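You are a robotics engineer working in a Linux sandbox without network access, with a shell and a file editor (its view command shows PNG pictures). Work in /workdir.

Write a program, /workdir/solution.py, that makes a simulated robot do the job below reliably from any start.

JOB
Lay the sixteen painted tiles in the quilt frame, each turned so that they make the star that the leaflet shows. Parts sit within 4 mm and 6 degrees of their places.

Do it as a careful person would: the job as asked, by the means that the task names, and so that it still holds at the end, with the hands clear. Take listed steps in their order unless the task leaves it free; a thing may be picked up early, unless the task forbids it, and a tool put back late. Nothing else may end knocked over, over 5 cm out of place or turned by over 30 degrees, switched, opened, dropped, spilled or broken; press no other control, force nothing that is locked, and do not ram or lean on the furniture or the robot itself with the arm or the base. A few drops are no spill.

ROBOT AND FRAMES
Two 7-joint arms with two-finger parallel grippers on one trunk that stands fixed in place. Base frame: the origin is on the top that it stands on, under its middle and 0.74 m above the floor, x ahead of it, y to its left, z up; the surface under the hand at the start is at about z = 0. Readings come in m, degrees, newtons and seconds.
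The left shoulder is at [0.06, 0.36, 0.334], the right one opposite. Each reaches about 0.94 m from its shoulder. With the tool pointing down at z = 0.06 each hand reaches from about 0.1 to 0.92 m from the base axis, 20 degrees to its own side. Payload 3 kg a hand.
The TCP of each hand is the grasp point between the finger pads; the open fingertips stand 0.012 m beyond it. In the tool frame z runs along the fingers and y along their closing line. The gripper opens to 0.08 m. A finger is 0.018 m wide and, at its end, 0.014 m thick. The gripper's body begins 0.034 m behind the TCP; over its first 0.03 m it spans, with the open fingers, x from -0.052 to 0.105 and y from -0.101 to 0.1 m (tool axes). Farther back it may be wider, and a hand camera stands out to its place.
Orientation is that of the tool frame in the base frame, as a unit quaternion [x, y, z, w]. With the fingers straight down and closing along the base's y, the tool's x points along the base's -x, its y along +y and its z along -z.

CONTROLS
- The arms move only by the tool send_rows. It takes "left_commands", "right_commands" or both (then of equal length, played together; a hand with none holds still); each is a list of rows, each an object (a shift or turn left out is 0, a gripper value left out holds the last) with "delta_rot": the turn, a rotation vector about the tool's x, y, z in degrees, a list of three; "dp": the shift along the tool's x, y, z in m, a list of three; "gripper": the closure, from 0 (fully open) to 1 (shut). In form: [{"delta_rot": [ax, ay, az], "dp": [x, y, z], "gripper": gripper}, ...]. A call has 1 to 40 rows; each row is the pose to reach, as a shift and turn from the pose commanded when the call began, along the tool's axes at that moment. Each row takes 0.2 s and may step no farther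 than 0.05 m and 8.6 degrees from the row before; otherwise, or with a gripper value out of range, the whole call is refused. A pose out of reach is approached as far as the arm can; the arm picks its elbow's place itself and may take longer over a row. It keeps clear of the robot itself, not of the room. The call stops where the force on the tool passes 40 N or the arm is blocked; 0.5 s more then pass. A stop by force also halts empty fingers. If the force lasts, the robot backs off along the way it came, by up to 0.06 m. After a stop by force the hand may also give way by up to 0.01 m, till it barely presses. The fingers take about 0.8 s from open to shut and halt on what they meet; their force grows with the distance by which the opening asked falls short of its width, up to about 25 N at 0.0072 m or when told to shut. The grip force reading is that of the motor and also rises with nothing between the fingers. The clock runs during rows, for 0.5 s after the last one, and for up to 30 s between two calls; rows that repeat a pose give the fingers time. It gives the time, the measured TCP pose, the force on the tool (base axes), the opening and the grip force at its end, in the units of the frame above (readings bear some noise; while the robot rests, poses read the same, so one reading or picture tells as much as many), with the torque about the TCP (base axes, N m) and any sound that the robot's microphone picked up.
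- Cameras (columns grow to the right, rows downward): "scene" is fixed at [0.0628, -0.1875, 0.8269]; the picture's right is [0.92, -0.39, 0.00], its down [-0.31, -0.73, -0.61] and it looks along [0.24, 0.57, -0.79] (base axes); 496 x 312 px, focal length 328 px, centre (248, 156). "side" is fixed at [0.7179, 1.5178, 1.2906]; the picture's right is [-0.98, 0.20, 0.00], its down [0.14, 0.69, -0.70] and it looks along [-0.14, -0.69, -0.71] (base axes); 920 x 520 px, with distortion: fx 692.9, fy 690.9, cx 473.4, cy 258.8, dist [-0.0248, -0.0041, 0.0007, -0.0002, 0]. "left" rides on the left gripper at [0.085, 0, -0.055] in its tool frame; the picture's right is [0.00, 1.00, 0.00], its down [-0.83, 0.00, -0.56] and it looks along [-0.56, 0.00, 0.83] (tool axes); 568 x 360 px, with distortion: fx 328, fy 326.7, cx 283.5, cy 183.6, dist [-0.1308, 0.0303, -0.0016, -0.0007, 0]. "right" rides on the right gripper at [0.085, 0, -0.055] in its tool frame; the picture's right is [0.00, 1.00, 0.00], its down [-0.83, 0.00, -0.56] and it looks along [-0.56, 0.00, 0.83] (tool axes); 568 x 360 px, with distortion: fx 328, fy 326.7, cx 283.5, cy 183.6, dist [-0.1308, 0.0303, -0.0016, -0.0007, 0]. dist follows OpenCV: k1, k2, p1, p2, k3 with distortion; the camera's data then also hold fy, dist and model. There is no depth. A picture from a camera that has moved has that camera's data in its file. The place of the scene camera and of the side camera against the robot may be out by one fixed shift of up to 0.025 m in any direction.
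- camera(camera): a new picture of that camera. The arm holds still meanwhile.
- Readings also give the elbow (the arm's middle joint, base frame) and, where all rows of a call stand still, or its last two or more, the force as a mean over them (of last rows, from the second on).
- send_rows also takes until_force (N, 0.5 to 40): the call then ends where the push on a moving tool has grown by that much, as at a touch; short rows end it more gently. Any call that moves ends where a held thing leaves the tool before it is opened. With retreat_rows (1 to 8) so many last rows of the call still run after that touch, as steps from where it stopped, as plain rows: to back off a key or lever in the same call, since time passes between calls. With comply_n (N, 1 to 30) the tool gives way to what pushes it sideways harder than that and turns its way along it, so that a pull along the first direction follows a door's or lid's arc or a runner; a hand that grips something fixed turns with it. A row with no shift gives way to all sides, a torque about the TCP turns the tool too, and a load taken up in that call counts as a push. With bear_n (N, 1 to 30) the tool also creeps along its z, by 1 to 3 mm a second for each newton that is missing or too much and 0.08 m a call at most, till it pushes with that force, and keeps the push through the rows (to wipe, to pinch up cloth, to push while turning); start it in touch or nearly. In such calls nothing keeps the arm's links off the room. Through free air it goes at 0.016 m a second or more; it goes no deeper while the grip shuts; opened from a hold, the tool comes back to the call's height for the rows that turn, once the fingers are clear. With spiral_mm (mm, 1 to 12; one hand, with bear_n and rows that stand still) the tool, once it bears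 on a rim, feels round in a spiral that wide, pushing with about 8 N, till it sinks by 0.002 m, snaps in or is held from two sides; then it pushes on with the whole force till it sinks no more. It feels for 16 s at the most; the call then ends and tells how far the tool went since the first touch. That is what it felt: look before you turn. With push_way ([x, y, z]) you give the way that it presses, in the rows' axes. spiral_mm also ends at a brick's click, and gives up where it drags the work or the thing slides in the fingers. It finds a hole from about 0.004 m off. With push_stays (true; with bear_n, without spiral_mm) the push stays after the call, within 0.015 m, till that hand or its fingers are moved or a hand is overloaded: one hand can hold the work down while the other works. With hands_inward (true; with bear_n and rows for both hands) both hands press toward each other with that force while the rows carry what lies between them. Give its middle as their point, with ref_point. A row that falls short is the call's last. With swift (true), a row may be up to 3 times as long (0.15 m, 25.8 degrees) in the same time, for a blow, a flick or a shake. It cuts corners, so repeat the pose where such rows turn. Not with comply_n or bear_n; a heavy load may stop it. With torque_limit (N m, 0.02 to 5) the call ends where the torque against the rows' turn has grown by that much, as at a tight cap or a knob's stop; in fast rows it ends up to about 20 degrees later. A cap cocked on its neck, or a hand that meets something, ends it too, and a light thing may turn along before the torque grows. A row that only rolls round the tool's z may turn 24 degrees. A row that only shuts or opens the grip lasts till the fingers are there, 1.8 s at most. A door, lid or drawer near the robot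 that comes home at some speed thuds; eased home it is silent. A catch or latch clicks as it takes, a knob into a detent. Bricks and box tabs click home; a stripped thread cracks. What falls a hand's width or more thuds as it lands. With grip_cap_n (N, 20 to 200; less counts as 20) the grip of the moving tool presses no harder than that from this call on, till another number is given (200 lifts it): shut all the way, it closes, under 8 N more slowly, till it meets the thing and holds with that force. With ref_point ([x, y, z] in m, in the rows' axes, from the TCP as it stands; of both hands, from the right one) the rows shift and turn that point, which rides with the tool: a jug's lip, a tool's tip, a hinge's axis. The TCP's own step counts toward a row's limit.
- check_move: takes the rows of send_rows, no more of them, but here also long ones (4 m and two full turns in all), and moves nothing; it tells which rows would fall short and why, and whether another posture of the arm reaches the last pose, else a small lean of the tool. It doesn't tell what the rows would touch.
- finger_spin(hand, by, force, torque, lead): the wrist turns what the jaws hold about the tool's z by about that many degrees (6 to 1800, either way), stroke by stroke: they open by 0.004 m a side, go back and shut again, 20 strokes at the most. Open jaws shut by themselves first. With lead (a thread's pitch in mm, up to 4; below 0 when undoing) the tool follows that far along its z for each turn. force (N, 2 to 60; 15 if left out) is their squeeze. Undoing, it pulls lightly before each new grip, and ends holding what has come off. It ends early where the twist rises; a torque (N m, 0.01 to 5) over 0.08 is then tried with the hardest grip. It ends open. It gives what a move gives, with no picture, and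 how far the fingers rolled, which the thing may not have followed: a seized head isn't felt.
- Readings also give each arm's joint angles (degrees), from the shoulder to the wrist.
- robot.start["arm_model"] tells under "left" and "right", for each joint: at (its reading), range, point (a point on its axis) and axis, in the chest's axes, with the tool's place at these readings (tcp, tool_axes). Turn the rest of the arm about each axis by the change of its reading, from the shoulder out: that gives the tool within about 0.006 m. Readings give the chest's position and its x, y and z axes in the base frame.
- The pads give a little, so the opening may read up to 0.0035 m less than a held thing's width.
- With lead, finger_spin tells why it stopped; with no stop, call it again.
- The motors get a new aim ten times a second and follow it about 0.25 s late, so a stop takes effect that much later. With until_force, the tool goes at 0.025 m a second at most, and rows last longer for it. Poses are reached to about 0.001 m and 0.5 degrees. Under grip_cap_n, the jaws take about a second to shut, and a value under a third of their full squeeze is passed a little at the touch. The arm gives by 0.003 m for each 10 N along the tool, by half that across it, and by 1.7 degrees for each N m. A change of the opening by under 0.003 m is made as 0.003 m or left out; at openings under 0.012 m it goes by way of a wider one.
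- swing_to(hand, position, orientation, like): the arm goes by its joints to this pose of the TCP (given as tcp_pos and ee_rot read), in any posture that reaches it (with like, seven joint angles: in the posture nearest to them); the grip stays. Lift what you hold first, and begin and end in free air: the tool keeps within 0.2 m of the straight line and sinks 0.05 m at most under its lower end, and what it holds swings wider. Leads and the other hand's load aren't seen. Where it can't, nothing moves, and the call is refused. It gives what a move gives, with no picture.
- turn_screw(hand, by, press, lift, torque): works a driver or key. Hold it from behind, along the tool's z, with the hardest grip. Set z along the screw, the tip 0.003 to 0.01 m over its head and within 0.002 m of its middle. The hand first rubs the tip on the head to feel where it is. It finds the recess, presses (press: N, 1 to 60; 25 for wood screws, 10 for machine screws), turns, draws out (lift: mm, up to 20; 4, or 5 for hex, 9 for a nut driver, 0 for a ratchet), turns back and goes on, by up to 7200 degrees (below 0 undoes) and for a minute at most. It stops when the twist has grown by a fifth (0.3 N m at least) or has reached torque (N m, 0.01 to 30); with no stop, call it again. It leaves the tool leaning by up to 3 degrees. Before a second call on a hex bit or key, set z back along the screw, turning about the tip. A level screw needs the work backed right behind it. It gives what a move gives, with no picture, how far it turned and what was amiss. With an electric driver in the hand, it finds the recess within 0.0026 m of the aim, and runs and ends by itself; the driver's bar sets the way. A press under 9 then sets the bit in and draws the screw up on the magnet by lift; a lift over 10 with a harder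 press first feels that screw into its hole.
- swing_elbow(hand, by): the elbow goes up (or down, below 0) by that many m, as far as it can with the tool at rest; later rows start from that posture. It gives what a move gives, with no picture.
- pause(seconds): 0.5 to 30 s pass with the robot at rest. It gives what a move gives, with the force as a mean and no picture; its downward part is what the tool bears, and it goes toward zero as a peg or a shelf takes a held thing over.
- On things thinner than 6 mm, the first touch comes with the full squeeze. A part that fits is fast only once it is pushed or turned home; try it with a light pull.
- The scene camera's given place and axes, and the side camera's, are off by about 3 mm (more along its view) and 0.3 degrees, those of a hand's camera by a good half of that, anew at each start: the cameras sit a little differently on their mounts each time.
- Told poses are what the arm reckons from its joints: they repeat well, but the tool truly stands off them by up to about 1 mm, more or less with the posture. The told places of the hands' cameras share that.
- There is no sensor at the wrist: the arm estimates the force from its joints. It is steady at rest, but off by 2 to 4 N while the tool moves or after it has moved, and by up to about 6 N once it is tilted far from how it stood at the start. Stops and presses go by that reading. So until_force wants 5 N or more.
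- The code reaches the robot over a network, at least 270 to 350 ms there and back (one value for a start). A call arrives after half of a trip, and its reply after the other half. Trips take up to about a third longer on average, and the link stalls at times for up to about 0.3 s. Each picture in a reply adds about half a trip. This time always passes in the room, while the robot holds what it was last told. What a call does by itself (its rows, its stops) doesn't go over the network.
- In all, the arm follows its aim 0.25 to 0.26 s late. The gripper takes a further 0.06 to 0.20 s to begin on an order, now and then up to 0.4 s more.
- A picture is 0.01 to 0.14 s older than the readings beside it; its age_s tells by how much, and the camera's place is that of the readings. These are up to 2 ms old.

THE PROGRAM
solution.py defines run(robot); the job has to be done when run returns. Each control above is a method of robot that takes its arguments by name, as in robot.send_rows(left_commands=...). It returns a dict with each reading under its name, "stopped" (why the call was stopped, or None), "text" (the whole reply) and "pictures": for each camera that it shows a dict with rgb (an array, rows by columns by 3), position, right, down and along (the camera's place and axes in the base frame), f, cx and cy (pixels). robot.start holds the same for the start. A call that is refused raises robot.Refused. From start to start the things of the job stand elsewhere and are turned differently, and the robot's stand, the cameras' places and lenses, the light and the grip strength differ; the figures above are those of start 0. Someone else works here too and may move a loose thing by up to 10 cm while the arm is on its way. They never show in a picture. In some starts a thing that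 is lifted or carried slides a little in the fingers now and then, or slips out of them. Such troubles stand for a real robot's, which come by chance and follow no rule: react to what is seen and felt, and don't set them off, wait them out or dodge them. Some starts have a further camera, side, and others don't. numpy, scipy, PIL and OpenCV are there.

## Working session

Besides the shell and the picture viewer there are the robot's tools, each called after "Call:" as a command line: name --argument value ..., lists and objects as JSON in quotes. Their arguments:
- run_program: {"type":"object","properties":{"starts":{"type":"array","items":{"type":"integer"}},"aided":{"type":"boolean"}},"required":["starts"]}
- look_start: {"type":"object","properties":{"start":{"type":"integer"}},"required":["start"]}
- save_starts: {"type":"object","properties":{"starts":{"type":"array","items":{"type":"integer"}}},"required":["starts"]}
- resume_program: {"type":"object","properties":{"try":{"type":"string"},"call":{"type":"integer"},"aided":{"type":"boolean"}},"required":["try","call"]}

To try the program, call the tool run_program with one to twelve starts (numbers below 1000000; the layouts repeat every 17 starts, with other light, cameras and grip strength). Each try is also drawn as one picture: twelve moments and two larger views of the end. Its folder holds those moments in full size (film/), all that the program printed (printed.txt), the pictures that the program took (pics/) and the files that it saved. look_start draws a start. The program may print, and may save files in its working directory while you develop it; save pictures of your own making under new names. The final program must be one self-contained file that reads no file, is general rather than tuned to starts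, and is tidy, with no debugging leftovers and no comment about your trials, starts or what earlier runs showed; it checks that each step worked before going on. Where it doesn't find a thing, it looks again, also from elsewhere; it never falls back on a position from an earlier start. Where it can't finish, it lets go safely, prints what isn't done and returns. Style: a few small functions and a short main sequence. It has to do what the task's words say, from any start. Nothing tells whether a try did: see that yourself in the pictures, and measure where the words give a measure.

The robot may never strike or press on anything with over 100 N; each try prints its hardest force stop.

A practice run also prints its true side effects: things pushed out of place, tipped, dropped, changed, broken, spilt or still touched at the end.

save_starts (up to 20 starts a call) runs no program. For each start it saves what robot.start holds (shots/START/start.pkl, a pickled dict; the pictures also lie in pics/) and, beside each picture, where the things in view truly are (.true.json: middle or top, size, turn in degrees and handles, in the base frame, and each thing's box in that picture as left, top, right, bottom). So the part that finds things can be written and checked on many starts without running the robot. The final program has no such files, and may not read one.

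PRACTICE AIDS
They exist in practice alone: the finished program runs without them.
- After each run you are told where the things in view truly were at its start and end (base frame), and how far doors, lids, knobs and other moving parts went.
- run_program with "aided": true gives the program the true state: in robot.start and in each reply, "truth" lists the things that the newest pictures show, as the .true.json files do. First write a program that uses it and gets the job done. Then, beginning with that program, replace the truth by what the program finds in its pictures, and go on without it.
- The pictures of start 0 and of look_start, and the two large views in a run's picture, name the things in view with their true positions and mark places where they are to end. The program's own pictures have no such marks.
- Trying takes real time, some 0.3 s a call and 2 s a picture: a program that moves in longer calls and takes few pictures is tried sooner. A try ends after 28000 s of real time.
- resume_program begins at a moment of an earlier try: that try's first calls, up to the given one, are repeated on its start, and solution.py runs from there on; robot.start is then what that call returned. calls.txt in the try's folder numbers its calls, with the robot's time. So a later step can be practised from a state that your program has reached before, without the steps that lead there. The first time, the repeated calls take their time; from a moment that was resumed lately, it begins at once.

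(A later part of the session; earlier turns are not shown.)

```bash
cd /workdir; cat src/a_geom.py src/b_view.py
```

```text
"""Lay sixteen painted tiles in the quilt frame, row by row, so that they make the leaflet's star.

Poses are 4 x 4 matrices in the base frame, with z up when the thing lies level.
  tile:    origin in the middle of its top; its dark colour fills the (+x, +y) corner
  frame:   origin in the middle of its rim's top; x points to the leaflet
  leaflet: origin in the middle of its foot; x points away from the reader
  hand:    origin at the TCP; z points up the fingers, which close along y; the camera looks along +x
"""
from contextlib import suppress
from copy import copy
from dataclasses import dataclass
from itertools import islice, product

import cv2
import numpy as np
from scipy.optimize import least_squares
from scipy.spatial.transform import Rotation

DEG = np.pi / 180
SIDE, THICK, PITCH = 0.040, 0.016, 0.0399
MAT, FLOOR, RIM, RIM_IN, RIM_OUT = 0.008, 0.020, 0.030, 0.081, 0.097
LAID = FLOOR + THICK
SHEET_HALF, SHEET_LONG, SHEET_SLOPE = 0.214, 0.305, 60 * DEG
TIP, OPEN, AJAR = 0.012, 0.052, 0.0445
SHALLOW, DEEP = 0.0055, 0.009
CARRY, HIGH, TOUCH = 0.076, 0.35, 7
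HUES = {"red": (-3, 11), "blue": (222, 18), "teal": (174, 20)}
LOOSE = np.array([0.005, 0.005, 0.005, 8 * DEG, 8 * DEG, 8 * DEG])
SURE, STEEP = 0.35, 62 * DEG

# The leaflet's star, from its far left corner on: each tile's colour and its quarter turns in the frame.
STAR = [("teal", 0), ("red", 1), ("red", 2), ("teal", 0),
        ("red", 3), ("blue", 1), ("blue", 0), ("red", 0),
        ("red", 2), ("blue", 2), ("blue", 3), ("red", 1),
        ("teal", 0), ("red", 0), ("red", 3), ("teal", 0)]


class Trouble(Exception):
    """A step did not work."""


class OutOfReach(Trouble):
    """An arm has no clear grip on a tile."""


# ---------------------------------------------------------------- poses

def poses(values):
    """Poses from rows of x, y, z, yaw and the two parts of the tilt."""
    values = np.atleast_2d(values)
    tilt = Rotation.from_rotvec(np.c_[values[:, 4:], np.zeros(len(values))])
    result = np.tile(np.eye(4), (len(values), 1, 1))
    result[:, :3, :3] = (tilt * Rotation.from_rotvec(values[:, 3:4] * [0, 0, 1])).as_matrix()
    result[:, :3, 3] = values[:, :3]
    return result


def pose(x=0.0, y=0.0, z=0.0, yaw=0.0, roll=0.0, lean=0.0):
    return poses([x, y, z, yaw, roll, lean])[0]


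def values_of(at):
    axis = np.cross([0, 0, 1], at[:3, 2])
    tilt = axis / max(np.linalg.norm(axis), 1e-9) * tilt_of(at)
    level = Rotation.from_rotvec(-tilt).apply(at[:3, 0])
    return np.r_[at[:3, 3], np.arctan2(level[1], level[0]), tilt[:2]]


def from_axes(position, axes):
    at = np.eye(4)
    at[:3, :3], at[:3, 3] = Rotation.from_matrix(np.transpose(axes)).as_matrix(), position
    return at


def tilt_of(at):
    return np.arccos(np.clip(at[2, 2], -1, 1))


def apply(at, points):
    """Points (n x 3) as seen from outside one pose or each of many."""
    return points @ np.swapaxes(at[..., :3, :3], -1, -2) + at[..., None, :3, 3]


def relative(origin, at):
    return np.linalg.inv(origin) @ at


def apart(a, b):
    return np.linalg.norm(a[:2, 3] - b[:2, 3])


def angle_between(a, b):
    return Rotation.from_matrix(relative(a, b)[:3, :3]).magnitude()


def height(at, z):
    return pose(z=z - at[2, 3]) @ at


def levelled(at):
    return pose(*values_of(at)[:4])


def moved(at, far, way):
    return pose(far * np.cos(way), far * np.sin(way)) @ at


def quarter_turns(at):
    return [at @ pose(yaw=k * 90 * DEG) for k in range(4)]


def wrap(angle, period=2 * np.pi):
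    return (angle + period / 2) % period - period / 2


def grid(*axes):
    return np.stack(np.meshgrid(*axes, indexing="ij"), -1).reshape(-1, len(axes)).astype(float)


def outline(half, count):
    """Points along the sides of a square, and the outward direction at each."""
    outward = np.repeat([[1.0, 0, 0], [0, 1, 0], [-1, 0, 0], [0, -1, 0]], count, axis=0)
    along = np.tile(np.linspace(-half, half, count + 2)[1:-1], 4)
    return half * outward + along[:, None] * np.cross([0, 0, 1], outward), outward


# ---------------------------------------------------------------- seeing

class View:
    """A hand camera's picture, with the part that the fingers hide left out."""

    def __init__(self, picture, arm):
        self.picture, self.layers, self.palest = picture, {}, 1.0
        self.told = from_axes(picture["position"], [picture[k] for k in ("right", "down", "along")])
        self.camera = self.told @ arm.mount_error
        self.hand = self.told @ np.linalg.inv(arm.mount)
        self.rgb = cv2.GaussianBlur(np.float32(picture["rgb"]) / 255, (0, 0), 0.7)
        self.open = np.ones(self.rgb.shape[:2], bool)
        for finger in fingers(arm.width):
            for part in (finger[finger[:, 2] < 0.012], finger[finger[:, 2] > 0.005]):
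                self.open &= ~self.cover(apply(self.hand, part), 5)

    def project(self, points, camera=None):
        camera, p = self.camera if camera is None else camera, self.picture
        local = (points - camera[:3, 3]) @ camera[:3, :3]
        x, y = (np.clip(local[..., k] / np.maximum(local[..., 2], 1e-3), -3, 3) for k in (0, 1))
        k1, k2, p1, p2, k3 = p.get("dist", np.zeros(5))
        r = np.minimum(x * x + y * y, 2)
        bend = 1 + r * (k1 + r * (k2 + r * k3)) + 2 * (p1 * y + p2 * x)
        return np.stack([p["cx"] + p["f"] * (x * bend + p2 * r),
                         p["cy"] + p.get("fy", p["f"]) * (y * bend + p1 * r)], -1)

    def locate(self, pixel, z):
        """The point at height z that shows at a pixel."""
        p = self.picture
        lens = np.array([[p["f"], 0, p["cx"]], [0, p.get("fy", p["f"]), p["cy"]], [0, 0, 1]])
        x, y = cv2.undistortPoints(np.float64([[pixel]]), lens, np.float64(p.get("dist", np.zeros(5))))[0, 0]
        ray = self.camera[:3, :3] @ [x, y, 1]
        return self.camera[:3, 3] + ray * (z - self.camera[2, 3]) / min(ray[2], -1e-3)

    def read(self, pixels, image=None):
        """The image's values at pixels, and which of these are in sight."""
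        image = self.rgb if image is None else image
        size = np.array(self.open.shape[::-1])
        whole = np.clip(np.rint(pixels), 0, size - 1).astype(int)
        within = (np.abs(whole - pixels) < 0.6).all(-1)
        return image[whole[..., 1], whole[..., 0]], within & self.open[whole[..., 1], whole[..., 0]]

    def cover(self, points, margin):
        """The pixels that a convex body hides."""
        mask = np.zeros(self.open.shape, np.uint8)
        hull = cv2.convexHull(np.int32(np.rint(self.project(points))))
        cv2.fillConvexPoly(mask, hull, 1)
        cv2.polylines(mask, [hull], True, 1, 2 * margin + 1)
        return mask > 0

    def pixel_size(self, at):
        return np.linalg.norm(at[:3, 3] - self.camera[:3, 3]) / self.picture["f"]

    def despite_glare(self):
        """The same view, in which paler colours count as well."""
        view = copy(self)
        view.layers, view.palest = {}, 0.4
        return view

    def likeness(self, hue, width, least_saturation=0.3):
        """For each pixel, from 0 to 1, how well it has a hue."""
        h, s, v = cv2.split(cv2.cvtColor(cv2.GaussianBlur(self.rgb, (0, 0), 0.7), cv2.COLOR_RGB2HSV))
        return (ramp(width - np.abs(wrap(h - hue, 360)), 6) * ramp(s / self.palest - least_saturation, 0.15)
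                * ramp(s * v - 0.04, 0.03))

    def paints(self, colour):
        """For each pixel its log colour and its likeness to a tile's dark half, light half and shaded side."""
        if colour not in self.layers:
            dark, brightest = self.likeness(*HUES[colour]), self.rgb.max(2)
            light = {"teal": dark, "blue": self.likeness(54, 16, 0.2),
                     "red": ramp(self.rgb.min(2) / (brightest + 0.01) - 0.55, 0.15)}[colour]
            shaded = np.maximum(dark, 0.8 * ramp(0.14 - brightest, 0.08))
            self.layers[colour] = np.dstack([np.log(self.rgb + 0.08), dark, light, shaded])
        return self.layers[colour]


def ramp(value, width):
    return np.clip(0.5 + value / width, 0, 1)


def best_pose(score, seeds, spread, rounds=7):
    """The pose that scores best, and its score, by a random search that narrows round the best seeds."""
    chance, values = np.random.default_rng(0), np.atleast_2d(seeds)
    for k in range(rounds + 1):
        marks = np.concatenate([score(poses(part)) for part in np.array_split(values, len(values) // 4000 + 1)])
        best = values[np.argsort(-marks)[:12]]
        brood = np.repeat(best, 300 // len(best), axis=0)
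        values = np.vstack([best, brood + chance.normal(size=brood.shape) * spread * 0.7 ** k])
    return poses(best[0])[0], marks.max()


def find_edges(view, at, marks, length, reach, departure):
    """Across each mark of an outline, find where the picture's colour departs from that on the inside.

    Gives the marks that were found, their pixels and the picture's direction across the edge."""
    points, outward = marks
    middle = view.project(apply(at, points))
    along = view.project(apply(at, points + np.cross([0, 0, 1], outward) * length / 2)) - middle
    across = along[:, ::-1] * [1, -1] / np.maximum(np.linalg.norm(along, axis=1, keepdims=True), 1e-6)
    span = ((view.project(apply(at, points + outward * reach)) - middle) * across).sum(1)
    offsets = np.copysign(np.abs(span) + 2.5, span)[:, None] * np.linspace(-1, 1, 41)
    pixels = (middle[:, None, None] + offsets[:, :, None, None] * across[:, None, None]
              + np.linspace(-1, 1, 15)[:, None] * along[:, None, None])
    colours = cv2.remap(view.rgb, np.float32(pixels.reshape(-1, 15, 2)), None, cv2.INTER_LINEAR)
    levels = departure(colours.reshape(len(points), 41, 15, 3).mean(2))
    slope = np.gradient(levels, axis=1)
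    peak = offsets[np.arange(len(points)), slope.argmax(1)]
    near = np.abs(offsets - peak[:, None]) < 2.5
    weight = np.maximum(slope - 0.4 * slope.max(1, keepdims=True), 0) * near + 1e-12
    shift = (weight * offsets).sum(1) / weight.sum(1)
    good = view.read(pixels)[1].all((1, 2)) & ((slope * near).sum(1) > 0.03) & (np.abs(peak) < np.abs(span) + 1.5)
    return points[good], (middle + shift[:, None] * across)[good], across[good]


def misfit(view, at, edges, camera=None):
    points, pixels, across = edges
    return ((view.project(apply(at, points), camera) - pixels) * across).sum(1)


def solve(errors, start):
    """The numbers, in units of their own doubt, that bring the errors (in pixels) down; outliers count little."""
    def cost(x):
        e = errors(x) / 0.4
        return np.r_[np.sign(e) * np.sqrt(2 * np.log1p(e * e / 2)), x]
    return least_squares(cost, start, method="lm", max_nfev=300).x


def rim_edges(view, frame, reach):
    return find_edges(view, frame, outline(RIM_OUT, 9), 0.018, reach, lambda rgb: rgb[..., 2] - rgb[..., 0])


def frame_score(view):
    """A function that tells how much poses look like a brown rim with something else within and around."""
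    brown = view.likeness(20, 12, 0.22)
    points, outward = outline((RIM_IN + RIM_OUT) / 2, 7)

    def score(at):
        (rim, a), (inner, b), (outer, c) = (view.read(view.project(apply(at, points + outward * shift)), brown)
                                            for shift in (0, -0.015, 0.015))
        return (rim * (1 - inner) * (1 - outer) * (a & b & c)).mean(-1)
    return score


def fit_frame(view, frame, reaches=(0.006, 0.003, 0.001), doubt=(0.005, 0.005, 0, 3 * DEG)):
    """The frame's pose fitted to its rim's outer edge, and how many marks bear out its x and its y."""
    x = np.zeros(4)
    for reach in reaches:
        edges = rim_edges(view, frame @ pose(*x * doubt), reach)
        x = solve(lambda x: misfit(view, frame @ pose(*x * doubt), edges), x)
    frame = frame @ pose(*x * doubt)
    agreed = edges[0][np.abs(misfit(view, frame, edges)) < 1.5]
    return frame, (np.abs(agreed[:, :2]) > RIM_OUT - 1e-4).sum(0)


def find_frame(view, near, radius):
    """The frame's pose, turned the least from the pose near which it is sought, or None."""
    x, y, _, yaw = values_of(near)[:4]
    steps = np.arange(-radius, radius + 1e-6, 0.01)
    seeds = grid(x + steps, y + steps, [RIM], yaw + np.arange(-45, 45, 7.5) * DEG, [0], [0])
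    frame, mark = best_pose(frame_score(view), seeds, [0.004, 0.004, 0, 3 * DEG, 0, 0], 3)
    frame, support = fit_frame(view, frame)
    return frame if mark > 0.25 and support.min() >= 4 and support.sum() >= 12 else None


def on_sheet(points):
    """Points of the leaflet, given to the right of and up from the middle of its foot."""
    return np.c_[points[:, 1] * np.cos(SHEET_SLOPE), -points[:, 0], points[:, 1] * np.sin(SHEET_SLOPE)]


def find_leaflet(view, frame):
    """The leaflet's pose, found by where its pictures stand on the white, or None."""
    spots = grid(np.arange(-0.204, 0.21, 0.017), np.arange(0.008, 0.24, 0.02))
    ink = np.zeros(len(spots))
    for right, up, half, shade in [(-0.020, 0.070, 0.053, 1), (0.128, 0.064, 0.053, 1), (-0.156, 0.058, 0.04, 0.5),
                                   (-0.156, 0.190, 0.04, 0.4), (-0.053, 0.195, 0.04, 0.3),
                                   (0.048, 0.195, 0.04, 0.4), (0.146, 0.193, 0.04, 0.5)]:
        ink += shade * ramp(half - np.abs(spots - [right, up]).max(1), 0.02)
    dark = -cv2.GaussianBlur(np.log(view.rgb.min(2) + 0.1), (0, 0), 4)

    def score(at):
        shown, seen = view.read(view.project(apply(at, on_sheet(spots))), dark)
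        count = seen.sum(1, keepdims=True) + 1e-9
        a, b = ((v - (v * seen).sum(1, keepdims=True) / count) * seen for v in (shown, ink))
        return (a * b).sum(1) / np.sqrt((a * a).sum(1) * (b * b).sum(1) + 1e-9) * (seen.mean(1) > 0.5)
    seeds = grid(np.arange(0.1, 0.36, 0.02), np.arange(-0.24, 0.25, 0.02), [-RIM], np.arange(-30, 31, 6) * DEG, [0], [0])
    offset, mark = best_pose(lambda at: score(frame @ at), seeds, [0.008, 0.008, 0, 3 * DEG, 0, 0], 5)
    log('leaflet', mark, fmt(offset))  # DEBUG
    return frame @ offset if mark > 0.7 else None
```

```bash
cd /workdir; cat src/c_tiles.py src/d_arm.py
```

```text
def fit_mount(views, frame):
    """The error of a camera's given place on its hand, and the frame's pose, from several views of the frame."""
    def guess(x):
        error = from_axes(x[:3] * [0.002, 0.002, 0.003], Rotation.from_rotvec(x[3:6] * 0.25 * DEG).as_matrix())
        return error, frame @ pose(x[6] * 0.01, x[7] * 0.01, 0, x[8] * 3 * DEG)

    def errors(x):
        error, at = guess(x)
        wider = np.diag([1 + x[9] * 0.002] * 2 + [1, 1])
        return np.concatenate([misfit(v, at @ wider, e, v.told @ error) for v, e in zip(views, edges)])
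    edges = [rim_edges(view, fit_frame(view, frame)[0], 0.002) for view in views]
    best = solve(errors, np.zeros(10))
    log('mount', best, len(errors(best)), np.percentile(np.abs(errors(best)), [50, 80]))  # DEBUG
    return guess(best) if np.percentile(np.abs(errors(best)), 80) < 1.2 else None


@dataclass(eq=False)
class Tile:
    colour: str
    at: np.ndarray
    doubt: float

    @property
    def stands(self):
        return tilt_of(self.at) > STEEP


def corners(at, margin=0.0):
    half = SIDE / 2 + margin
    return apply(at, grid([-half, half], [-half, half], [0, -THICK]))


def tile_marks(colour, count):
    """Marks along the edges of a tile's top and along the line between its two colours."""
    points, outward = outline(SIDE / 2, count)
    if colour == "teal":
        return points, outward
    diagonal = np.outer(np.linspace(-0.3, 0.3, count) * SIDE, [1, -1, 0])
    return np.vstack([points, diagonal]), np.vstack([outward, np.tile([-0.7071, -0.7071, 0], (count, 1))])


def tile_score(view, colour, near, alone=True):
    """A function that tells, from 0 to 1, how much poses look like a tile of that colour, alone or among others."""
    image, inset = view.paints(colour), max(0.0015, 1.7 * view.pixel_size(near))
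    points, outward = tile_marks(colour, 6)
    field = grid(*[np.linspace(-0.012, 0.012, 3)] * 2, [0])
    inside = np.vstack([points - outward * inset, field[np.abs(field.sum(1)) > 0.001]])
    is_dark = inside.sum(1) > 0
    rim, way = outline(SIDE / 2, 4)
    rim, way = (part[(rim.sum(1) > 0) | (colour == "teal")] for part in (rim, way))

    def read(at, spots):
        return view.read(view.project(apply(at, spots)), image)

    def top(at):
        (inner, seen), (outer, seen_outer) = read(at, inside), read(at, points + outward * inset)
        own = np.where(is_dark[:, None], *(np.median(inner[:, k, :3], 1, keepdims=True) for k in (is_dark, ~is_dark)))
        paint = np.where(is_dark, inner[..., 3], inner[..., 4]) / (1 + ((inner[..., :3] - own) ** 2).sum(2))
        step = np.linalg.norm(inner[:, :len(points), :3] - outer[..., :3], axis=2)
        paint[:, :len(points)] *= np.where(seen_outer, step / (step + 0.15), 0.6)
        paint = np.where(seen, paint, 0.4)
        lighter = np.median((outer[..., :3].max(2) - inner[:, :len(points), :3].max(2))[:, -6:], 1)
        plausible = 1 if colour == "teal" else 0.3 + 0.7 * ramp(lighter + 0.25, 0.3)
        return np.sqrt(paint[:, is_dark].mean(1) * paint[:, ~is_dark].mean(1)) * plausible

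    def flanks(at):
        eye = np.einsum("nij,ni->nj", at[:, :3, :3], view.camera[:3, 3] - at[:, :3, 3])
        facing = eye @ way.T > SIDE / 2
        drop = facing[..., None] * np.array([0, 0, -THICK])
        side, seen = read(at, rim + drop * 0.6)
        faults = (1 - side[..., 5]) * seen * facing
        for margin in (inset, inset + 0.004):
            beyond, seen = read(at, rim + drop + way * margin)
            faults = faults + beyond[..., 3] * seen
        return np.exp(-0.5 * faults.mean(1)) * (eye[:, 2] > 0.2 * np.linalg.norm(eye, axis=1))
    return (lambda at: top(at) * flanks(at)) if alone else top


def off_inside(rgb):
    return np.linalg.norm(rgb - rgb[:, :5].mean(1, keepdims=True), axis=2)


def fit_tile(view, colour, at, doubt=LOOSE, alone=True):
    """A tile's pose fitted to the edges of its top, and from 0 to 1 how well the picture bears it out.

    doubt tells how far off the given pose may be, in the tile's own x, y, z, yaw, roll and lean."""
    marks, fitted = tile_marks(colour, 6), at
    for reach in (0.0025, 0.0015, 0.0007):
        edges = find_edges(view, fitted, marks, 0.005, reach, off_inside)
        fitted = at @ pose(*solve(lambda x: misfit(view, at @ pose(*x * doubt), edges), np.zeros(6)) * doubt)
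    agreed = (np.abs(misfit(view, fitted, edges)) < 1).sum()
    in_sight = view.read(view.project(apply(fitted, marks[0])))[1].sum()
    return fitted, tile_score(view, colour, at, alone)(fitted[None])[0] * np.sqrt(agreed / max(in_sight, 12))


def surest(fits):
    return max(fits, key=lambda fit: fit[1])


def fit_laid(view, colour, place):
    """The pose of a tile that lies flat at about a place in the frame, and how sure it is."""
    seeds = place @ poses(grid(*[np.linspace(-0.0075, 0.0075, 11)] * 2, [0], [0], [0], [0]))
    best = seeds[tile_score(view, colour, place, alone=False)(seeds).argmax()]
    return surest(fit_tile(view, colour, at, LOOSE * [1, 1, 0, 1, 0, 0], alone=False) for at in (place, best))


def tile_at(view, colour, pixel, by_frame):
    """The pose of the tile whose dark colour shows round a pixel, and how sure it is.

    By the frame it may lie higher and steeper than elsewhere, or stand on its edge."""
    def search(tilts, spread, rounds=7):
        seeds = (level[:, None] + np.pad(tilts, [(0, 0), (4, 0)]) * DEG).reshape(-1, 6)
        return fit_tile(view, colour, best_pose(score, seeds, [0.004, 0.004, 0.002, 6 * DEG, spread, spread], rounds)[0])
    heights = [THICK, MAT + THICK] + [LAID, LAID + THICK] * by_frame
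    level = np.array([np.r_[view.locate(pixel, z - depth)[:2], z, yaw * DEG, 0, 0] for z in heights
                      for depth in (0, 0.004, 0.008) for yaw in range(0, 90 if colour == "teal" else 360, 10)])
    if colour != "teal":
        level[:, :2] = apply(poses(level), np.array([[-SIDE / 6, -SIDE / 6, 0]]))[:, 0, :2]
    score = tile_score(view, colour, pose(*level[0]))
    fits = [search([[0, 0]], 0, 4)]
    fits += [search(grid([-1, 0, 1], [-1, 0, 1]) * tilt, 7 * DEG) for tilt in [13] + [23, 33] * by_frame]
    if by_frame and surest(fits)[1] < 0.6:
        upright = [values_of(pose(*view.locate(pixel, z + up)[:2], z, yaw * DEG) @ pose(lean=90 * DEG) @ turn)
                   for z, up, yaw, turn in product((MAT + SIDE / 2, FLOOR + SIDE / 2), (-0.007, 0.003, 0.013),
                                                   range(0, 360, 10), quarter_turns(pose(z=THICK / 4)))]
        fits.append(fit_tile(view, colour, best_pose(score, upright, LOOSE * 0.6)[0]))
    return surest(fits)


def find_tiles(view, hidden, frame):
    """The tiles that show outside the hidden pixels."""
    tiles = []
    for colour in HUES:
        mask = np.uint8((view.paints(colour)[..., 3] > 0.5) & view.open & ~hidden)
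        for _ in range(14):
            depth = cv2.distanceTransform(np.pad(mask, 1), cv2.DIST_L2, 3)[1:-1, 1:-1]
            _, thickness, _, peak = cv2.minMaxLoc(depth)
            if thickness < 2:
                break
            spot = pose(*view.locate(peak, MAT + THICK))
            size = view.pixel_size(spot)
            patch = cv2.circle(np.zeros_like(mask), peak, int(0.03 / min(size, 0.002)), 1, -1) & mask
            labels = cv2.connectedComponents(patch)[1]
            patch = labels == labels[peak[::-1]]
            if size < 0.0022 and 0.003 < thickness * size < 0.032:
                at, sure = tile_at(view, colour, np.argwhere(patch).mean(0)[::-1], bool(apart(spot, frame) < 0.17))
                in_sight = view.read(view.project(corners(at, 0.002)))[1]
                if sure > SURE and in_sight.mean() > 0.7:
                    tiles.append(Tile(colour, at, 8 * size if in_sight.all() and sure > 0.5 else 0.025))
                    tiles[-1].sure = sure  # DEBUG
                    patch = view.cover(corners(at), 3)
            mask[patch] = 0
            cv2.circle(mask, peak, int(thickness), 0, -1)
    return tiles



def fit_held(view, colour, held):
    """The pose in the hand of the tile between the fingers, and the share of its edges that bear it out.

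    The crease between its top and the side that faces the camera hardly shows, so that side's outline is used."""
    turn = pose(yaw=round(values_of(held)[3] / (90 * DEG)) * 90 * DEG)
    flank = turn.T @ pose(-SIDE / 2, 0, -THICK / 2, lean=-90 * DEG)
    (points, outward), (rim, way) = tile_marks(colour, 6), outline(SIDE / 2, 5)
    on_top, on_flank = apply(turn, outward)[:, 0] > -0.9, way[:, 0] < 0.9
    faces = [(np.eye(4), (points[on_top], outward[on_top])),
             (flank, (rim[on_flank] * [THICK / SIDE, 1, 1], way[on_flank]))]

    def shifted(x):
        return view.hand @ held @ turn.T @ pose(*x * [0.0015, 0.0015, 0.0012, DEG, DEG, 0.7 * DEG]) @ turn

    def errors(x, edges):
        return np.concatenate([misfit(view, shifted(x) @ face, found) for (face, _), found in zip(faces, edges)])

    def fit(x):
        for reach in (0.0008, 0.0004):
            edges = [find_edges(view, shifted(x) @ face, marks, 0.003, reach, off_inside) for face, marks in faces]
            x = solve(lambda x: errors(x, edges), x)
        return (np.abs(errors(x, edges)) < 0.8).sum(), x
    agreed, best = max(map(fit, grid([0, -1.2, 1.2, -2.4, 2.4], [0, -1, 1], [0], [0], [0], [0])),
                       key=lambda result: result[0] - 0.4 * result[1] @ result[1])
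    in_sight = sum(view.read(view.project(apply(shifted(best) @ face, marks[0])))[1].sum() for face, marks in faces)
    return relative(view.hand, shifted(best)), agreed / max(in_sight, 15)

# ---------------------------------------------------------------- moving

def fingers(width):
    """Points on the two fingers, in the hand's axes."""
    levels = [(-TIP, 0.009, 0.0, 0.014), (0.0, 0.009, 0.0, 0.015), (0.009, 0.009, 0.0, 0.016), (0.036, 0.011, 0.012, 0.028)]
    finger = np.vstack([grid(np.linspace(-half, half, 4), width / 2 + np.linspace(inner, outer, 3), [z])
                        for z, half, inner, outer in levels])
    return finger, finger * [1, -1, 1]


class Arm:
    """One arm: its latest readings, its moves and its camera."""

    def __init__(self, robot, name):
        self.robot, self.name, self.reply = robot, name, robot.start
        model, picture = robot.start["arm_model"][name], robot.start["pictures"][name]
        self.side = 1 if name == "left" else -1
        self.foot = pose(*np.add(robot.start["chest position"], model["point"][0])[:2])
        hand = from_axes(self.read("tcp_pos"), np.array(model["tool_axes"]) * [[-1], [1], [-1]])
        self.mount = relative(hand, from_axes(picture["position"], [picture[k] for k in ("right", "down", "along")]))
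        self.mount_error, self.barred = np.eye(4), []
        self.calibrated = self.shut = self.parked = False

    def call(self, control, **arguments):
        try:
            return getattr(self.robot, control)(**arguments)
        except self.robot.Refused as refusal:
            raise Trouble(f"{control} was refused: {refusal}")

    def read(self, what):
        return self.reply[f"{self.name}_{what}"]

    @property
    def width(self):
        return self.read("gripper_width")

    @property
    def holds(self):
        return self.shut and abs(self.width - SIDE) < 0.004

    @property
    def at(self):
        return from_axes(self.read("tcp_pos"), (Rotation.from_quat(self.read("ee_rot")).as_matrix() * [-1, 1, -1]).T)

    def bearing(self, at):
        return np.arctan2(*(at - self.foot)[1::-1, 3])

    def twist(self, at):
        """How far the wrist's last joint is from the middle of its range at a pose."""
        return wrap(values_of(at)[3] - self.bearing(at) + self.side * 45 * DEG)

    def path(self, stops, step=0.04):
        """Poses a row apart from here through the stops, turning the way that the wrist allows."""
        result = []
        for start, end in zip([self.at] + stops, stops):
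            a, b = values_of(start), values_of(end)
            spin = self.twist(end) - self.twist(start)
            b[3] = a[3] + spin + wrap(b[3] - a[3] - spin)
            count = int(max(np.linalg.norm((b - a)[:3]) / step, np.abs(b - a)[3:].sum() / (8 * DEG))) + 1
            shares = np.ones(1) if count == 1 else np.r_[0.3, 0.7, np.ones(count - 2), 0.7, 0.3]
            result += list(poses(a + np.outer(np.cumsum(shares) / count, b - a)))
        return result

    def rows(self, path):
        rows, before, flip = [], np.zeros(3), np.array([-1, 1, -1])
        for step in relative(self.at, np.array(path)):
            turn = Rotation.from_matrix(step[:3, :3]).as_rotvec(degrees=True)
            if np.linalg.norm(turn - before) > 180:
                turn *= 1 - 360 / np.linalg.norm(turn)
            rows.append({"dp": (step[:3, 3] * flip).tolist(), "delta_rot": (turn * flip).tolist()})
            before = turn
        return {f"{self.name}_commands": rows}

    def reaches(self, stops):
        path = self.path(stops)
        reply = self.call("check_move", **self.rows(path[::-(len(path) // 40 + 1)][::-1]))
        if "would fall short" in reply["text"]: log('   ', reply["text"])  # DEBUG
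        return f"{self.name} hand would fall short" not in reply

    def go(self, *stops, step=0.04, **options):
        """Move through the stops and come to rest; tells whether nothing stopped the arm."""
        path = self.path(list(stops), step)
        path += path[-1:] * 2
        for first in range(0, len(path), 40):
            self.reply = self.call("send_rows", **self.rows(path[first:first + 40]), **options)
            log('  go', self.name, fmt(stops[-1]), 'err', np.round((self.at[:3,3]-stops[-1][:3,3])*1000,1), self.read('force'), self.read('joint angles'), self.width, self.reply['clock'], self.reply['stopped'] or '', [l for l in self.reply['text'].split('\n') if 'sound' in l or 'heard' in l] or '')  # DEBUG
            if self.reply["stopped"]:
                return False
        return np.linalg.norm((self.at - stops[-1])[:3, 3]) < 0.008

    def creep(self, *stops, within=0.0015):
        """Feel a way through the stops, ever more slowly where a light touch halts the hand.

        Gives the height that is left to go."""
        loaded = self.holds
        for stop in stops:
            for step in (0.004, 0.0015, 0.001):
                self.go(stop, step=step, until_force=TOUCH)
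                short = np.linalg.norm((self.at - stop)[:3, 3])
                if short < within or loaded != self.holds:
                    break
            if short > 0.004 or loaded != self.holds:
                break
        return self.at[2, 3] - stops[-1][2, 3]

    def swing(self, goal, facing=None):
        """Go by the joints to a high pose, ending with the elbow upright and the shoulder facing it or another way."""
        hand, shoulder = -self.side * np.array([self.bearing(goal), facing or self.bearing(goal)]) / DEG
        upright = np.array([shoulder, 0, hand - shoulder, 120, 0, 60, self.side * self.twist(goal) / DEG - 45])
        self.reply = self.call("swing_to", hand=self.name, position=goal[:3, 3].tolist(), like=upright.tolist(),
                               orientation=Rotation.from_matrix(goal[:3, :3] * [-1, 1, -1]).as_quat().tolist())
        log('  swing', self.name, fmt(goal), fmt(self.at), self.read('joint angles'), self.reply['clock'], self.reply['stopped'] or '')  # DEBUG
        if self.reply["stopped"]:
            raise Trouble(f"the {self.name} arm was stopped: {self.reply['stopped']}")

    def grip(self, width):
        if abs(width - self.width) < 0.001 or self.shut and not width:
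            return
        self.reply = self.call("send_rows", **{f"{self.name}_commands": [{"gripper": 1 - width / 0.08}]})
        self.shut = width == 0
        log('  grip', self.name, width, self.width, self.read('force'))  # DEBUG

    def look(self):
        return record(self)  # DEBUG
        return View(self.call("camera", camera=self.name)["pictures"][self.name], self)
```

```bash
cd /workdir; cat src/e_bench.py
```

```text
# ---------------------------------------------------------------- what stands on the table

BODY = np.vstack([grid(np.linspace(-0.036, 0.036, 4), np.linspace(-0.106, 0.106, 9), [0.03, 0.11]),
                  grid([0.056], [-0.05, -0.017, 0.017, 0.05], [0.03, 0.11]),
                  grid([-0.11, -0.085, -0.06], [-0.03, 0, 0.03], [0.03, 0.09]),
                  grid([-0.06, 0.06], [-0.06, 0.06], [0.16, 0.22, 0.28])])


def outside_box(points, at, half, depth):
    """How far points are outside a square box that hangs below a pose."""
    local = apply(np.linalg.inv(at), points)
    return (np.abs(local + [0, 0, depth / 2]) - [half, half, depth / 2]).max(-1)


class Bench:
    """What was last seen of the frame, the leaflet and the tiles."""

    def __init__(self, frame, leaflet, feet):
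        self.frame, self.middle, self.leaflet, self.feet = frame, frame, leaflet, feet
        self.loose, self.laid, self.pressed, self.tried = [], {}, set(), []

    def place(self, index):
        """The pose that a tile of the star is to have."""
        row, column = divmod(index, 4)
        return self.frame @ pose((1.5 - row) * PITCH, (1.5 - column) * PITCH, LAID - RIM, STAR[index][1] * 90 * DEG)

    def ways_round(self, index):
        """All poses in which a tile looks as it should in its place."""
        return quarter_turns(self.place(index))[:4 if STAR[index][0] == "teal" else 1]

    def within(self, index, at, distance, angle):
        """Whether a tile's pose is that near to a place."""
        turns = [abs(values_of(relative(way, at))[3]) for way in self.ways_round(index)]
        return apart(at, self.place(index)) < distance and min(turns) < angle

    def without(self, tile):
        rest = copy(self)
        rest.loose = [other for other in self.loose if other is not tile]
        return rest

    def beyond_rim(self, at):
        """How far one or many poses are outside the middle line of the frame's rim."""
        return np.abs(relative(self.frame, at)[..., :2, 3]).max(-1) - (RIM_IN + RIM_OUT) / 2

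    def on_frame(self, tile):
        return self.beyond_rim(tile.at) < SIDE / 2

    def stray(self):
        """The uppermost tile that is out of place on the frame, or None."""
        return max(filter(self.on_frame, self.loose), key=lambda tile: tile.at[2, 3], default=None)

    def nearly_laid(self, tile, index):
        """Whether a push will do to bring a tile into a place."""
        on_floor = corners(tile.at)[:, 2].max() < LAID + 0.005
        return tile.colour == STAR[index][0] and self.within(index, tile.at, 0.028 if on_floor else 0.012, 20 * DEG)

    def empty_places(self):
        """The places still to be filled: first that in which a stray tile nearly lies, then in the leaflet's order."""
        stray = self.stray()
        return sorted(set(range(len(STAR))) - set(self.laid), key=lambda k: (not (stray and self.nearly_laid(stray, k)), k))

    def tries(self, at, angle=np.pi):
        """How often a hand has already gone for something with about this pose."""
        return sum(apart(at, other) < 0.025 and angle_between(at, other) <= angle for other in self.tried)

    def space(self, at):
        """The gap, seen from above, between a tile in each of many poses and the nearest other tile."""
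        points = apply(at, np.vstack([outline(SIDE / 2, 5)[0], corners(pose())[::2]]))
        gaps = [np.abs(apply(np.linalg.inv(levelled(t.at)), points)[..., :2]).max(-1).min(-1) - SIDE / 2
                for t in self.loose + list(self.laid.values())]
        return np.min(gaps + [np.ones(len(at))], axis=0)

    def note(self, view):
        """Bring the loose tiles up to date with a picture, and give those that it shows."""
        hidden = np.zeros(view.open.shape, bool)
        panels = [apply(self.leaflet, on_sheet(corner + grid([0, 0.055], [0, 0.052])))
                  for corner in grid(np.arange(-0.22, 0.2, 0.055), np.arange(0, 0.3, 0.052))]
        for body in panels + [corners(tile.at)[::2] for tile in self.laid.values()]:
            if ((body - view.camera[:3, 3]) @ view.camera[:3, 2]).min() > 0.02:
                hidden |= view.cover(body, 2)
        shown = []
        for new in find_tiles(view, hidden, self.frame):
            old = min((t for t in self.loose if t.colour == new.colour), key=lambda t: apart(t.at, new.at), default=None)
            is_laid = any(np.linalg.norm((t.at - new.at)[:3, 3]) < 0.014 for t in self.laid.values())
            if is_laid or apart(new.at, self.middle) > 0.6:
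                continue
            if old is None or apart(old.at, new.at) > 0.035:
                self.loose.append(old := new)
            elif new.doubt < 1.4 * old.doubt or apart(old.at, new.at) > old.doubt + new.doubt:
                old.at, old.doubt = new.at, new.doubt
            shown.append(old)
        for tile in [t for t in self.loose if t not in shown and not t.stands and view.pixel_size(t.at) < 0.0013]:
            covered, in_sight = view.read(view.project(corners(tile.at, 0.004)), hidden)
            if in_sight.all() and (self.on_frame(tile) or not covered.any()):
                self.loose.remove(tile)
        log('  note', len(shown), 'shown', len(self.loose), 'loose', len(self.laid), 'laid')  # DEBUG
        return shown

    def room(self, hands, width):
        """The least gap between the hand and its load, in one or many poses, and anything else."""
        load = [corners(pose(z=-0.007)), outline(SIDE / 2, 1)[0] - [0, 0, 0.023]] * bool(abs(width - SIDE) < 0.003)
        points = apply(np.asarray(hands), np.vstack([BODY, *fingers(width), *load])).reshape(-1, 3)
        low = np.vstack([points[points[:, 2] < 0.07], [0, 0, 1]])
        x, y, z = apply(np.linalg.inv(self.leaflet), points).T
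        ridge = SHEET_LONG * np.cos(SHEET_SLOPE)
        over_sheet = z * np.cos(SHEET_SLOPE) + (np.abs(x - ridge) - ridge) * np.sin(SHEET_SLOPE)
        within_rim = RIM_IN - np.abs(apply(np.linalg.inv(self.frame), low)[:, :2]).max(1)
        gaps = [low[:, 2], np.maximum(over_sheet, np.abs(y) - SHEET_HALF) - 0.012,
                np.maximum(outside_box(low, self.frame, RIM_OUT, RIM), within_rim)]
        gaps += [outside_box(low, t.at, SIDE / 2, 0.05) for t in self.loose + list(self.laid.values())]
        gaps += [np.linalg.norm(points[:, :2] - foot[:2, 3], axis=1) - 0.05 for foot in self.feet]
        return min(gap.min() for gap in gaps)


def in_range(arm, hands):
    """A quick guess whether the arm's length and its wrist allow these poses."""
    wrists = apply(np.asarray(hands), np.array([[0, 0, 0.2]]))[:, 0, :2]
    out = np.linalg.norm(wrists - arm.foot[:2, 3], axis=1)
    return 0.21 < out.min() and out.max() < 0.83 and max(abs(arm.twist(at)) for at in hands) < 155 * DEG


def route(arm, bench, goal, then=()):
    """Stops on a clear way that the arm can go to a pose (and on from there), or None."""
    if not in_range(arm, [goal, *then]):
        return None
    here, direct = arm.at, arm.path([goal])
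    top = max(here[2, 3], goal[2, 3])
    halfway = height(direct[(len(direct) - 1) // 2], top)
    ways = [[], [height(here, top), height(goal, top)], [moved(height(here, max(top, CARRY)), 0.08, arm.bearing(here))]]
    ways += [[moved(halfway, far, arm.bearing(halfway) + way * DEG)]
             for far in (0.07, 0.14) for way in (0, 45, -45, 90, -90, 135, -135, 180)]
    ways += [[height(here, max(z, top)), height(goal, max(z, top))] for z in (0.15, 0.24, HIGH)]
    need = min(0.004, bench.room([here, goal], arm.width) - 0.001)
    clear = (way + [goal] for way in ways if bench.room(path := arm.path(way + [goal], 0.02), arm.width) > need
             and in_range(arm, path[len(path) // 5:]))
    return next((way for way in islice(clear, 4) if arm.reaches(way + list(then))), None)


def travel(arm, bench, goals, step=0.04):
    """Go to the first of some poses that is clear and in reach."""
    for goal in goals:
        way = bench.room(goal, arm.width) > 0 and route(arm, bench, goal)
        if way:
            if not arm.go(*way, step=step):
                raise Trouble(f"the {arm.name} arm was stopped: {arm.reply['stopped']}")
            return goal
    raise Trouble(f"the {arm.name} arm has no way to go")
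```

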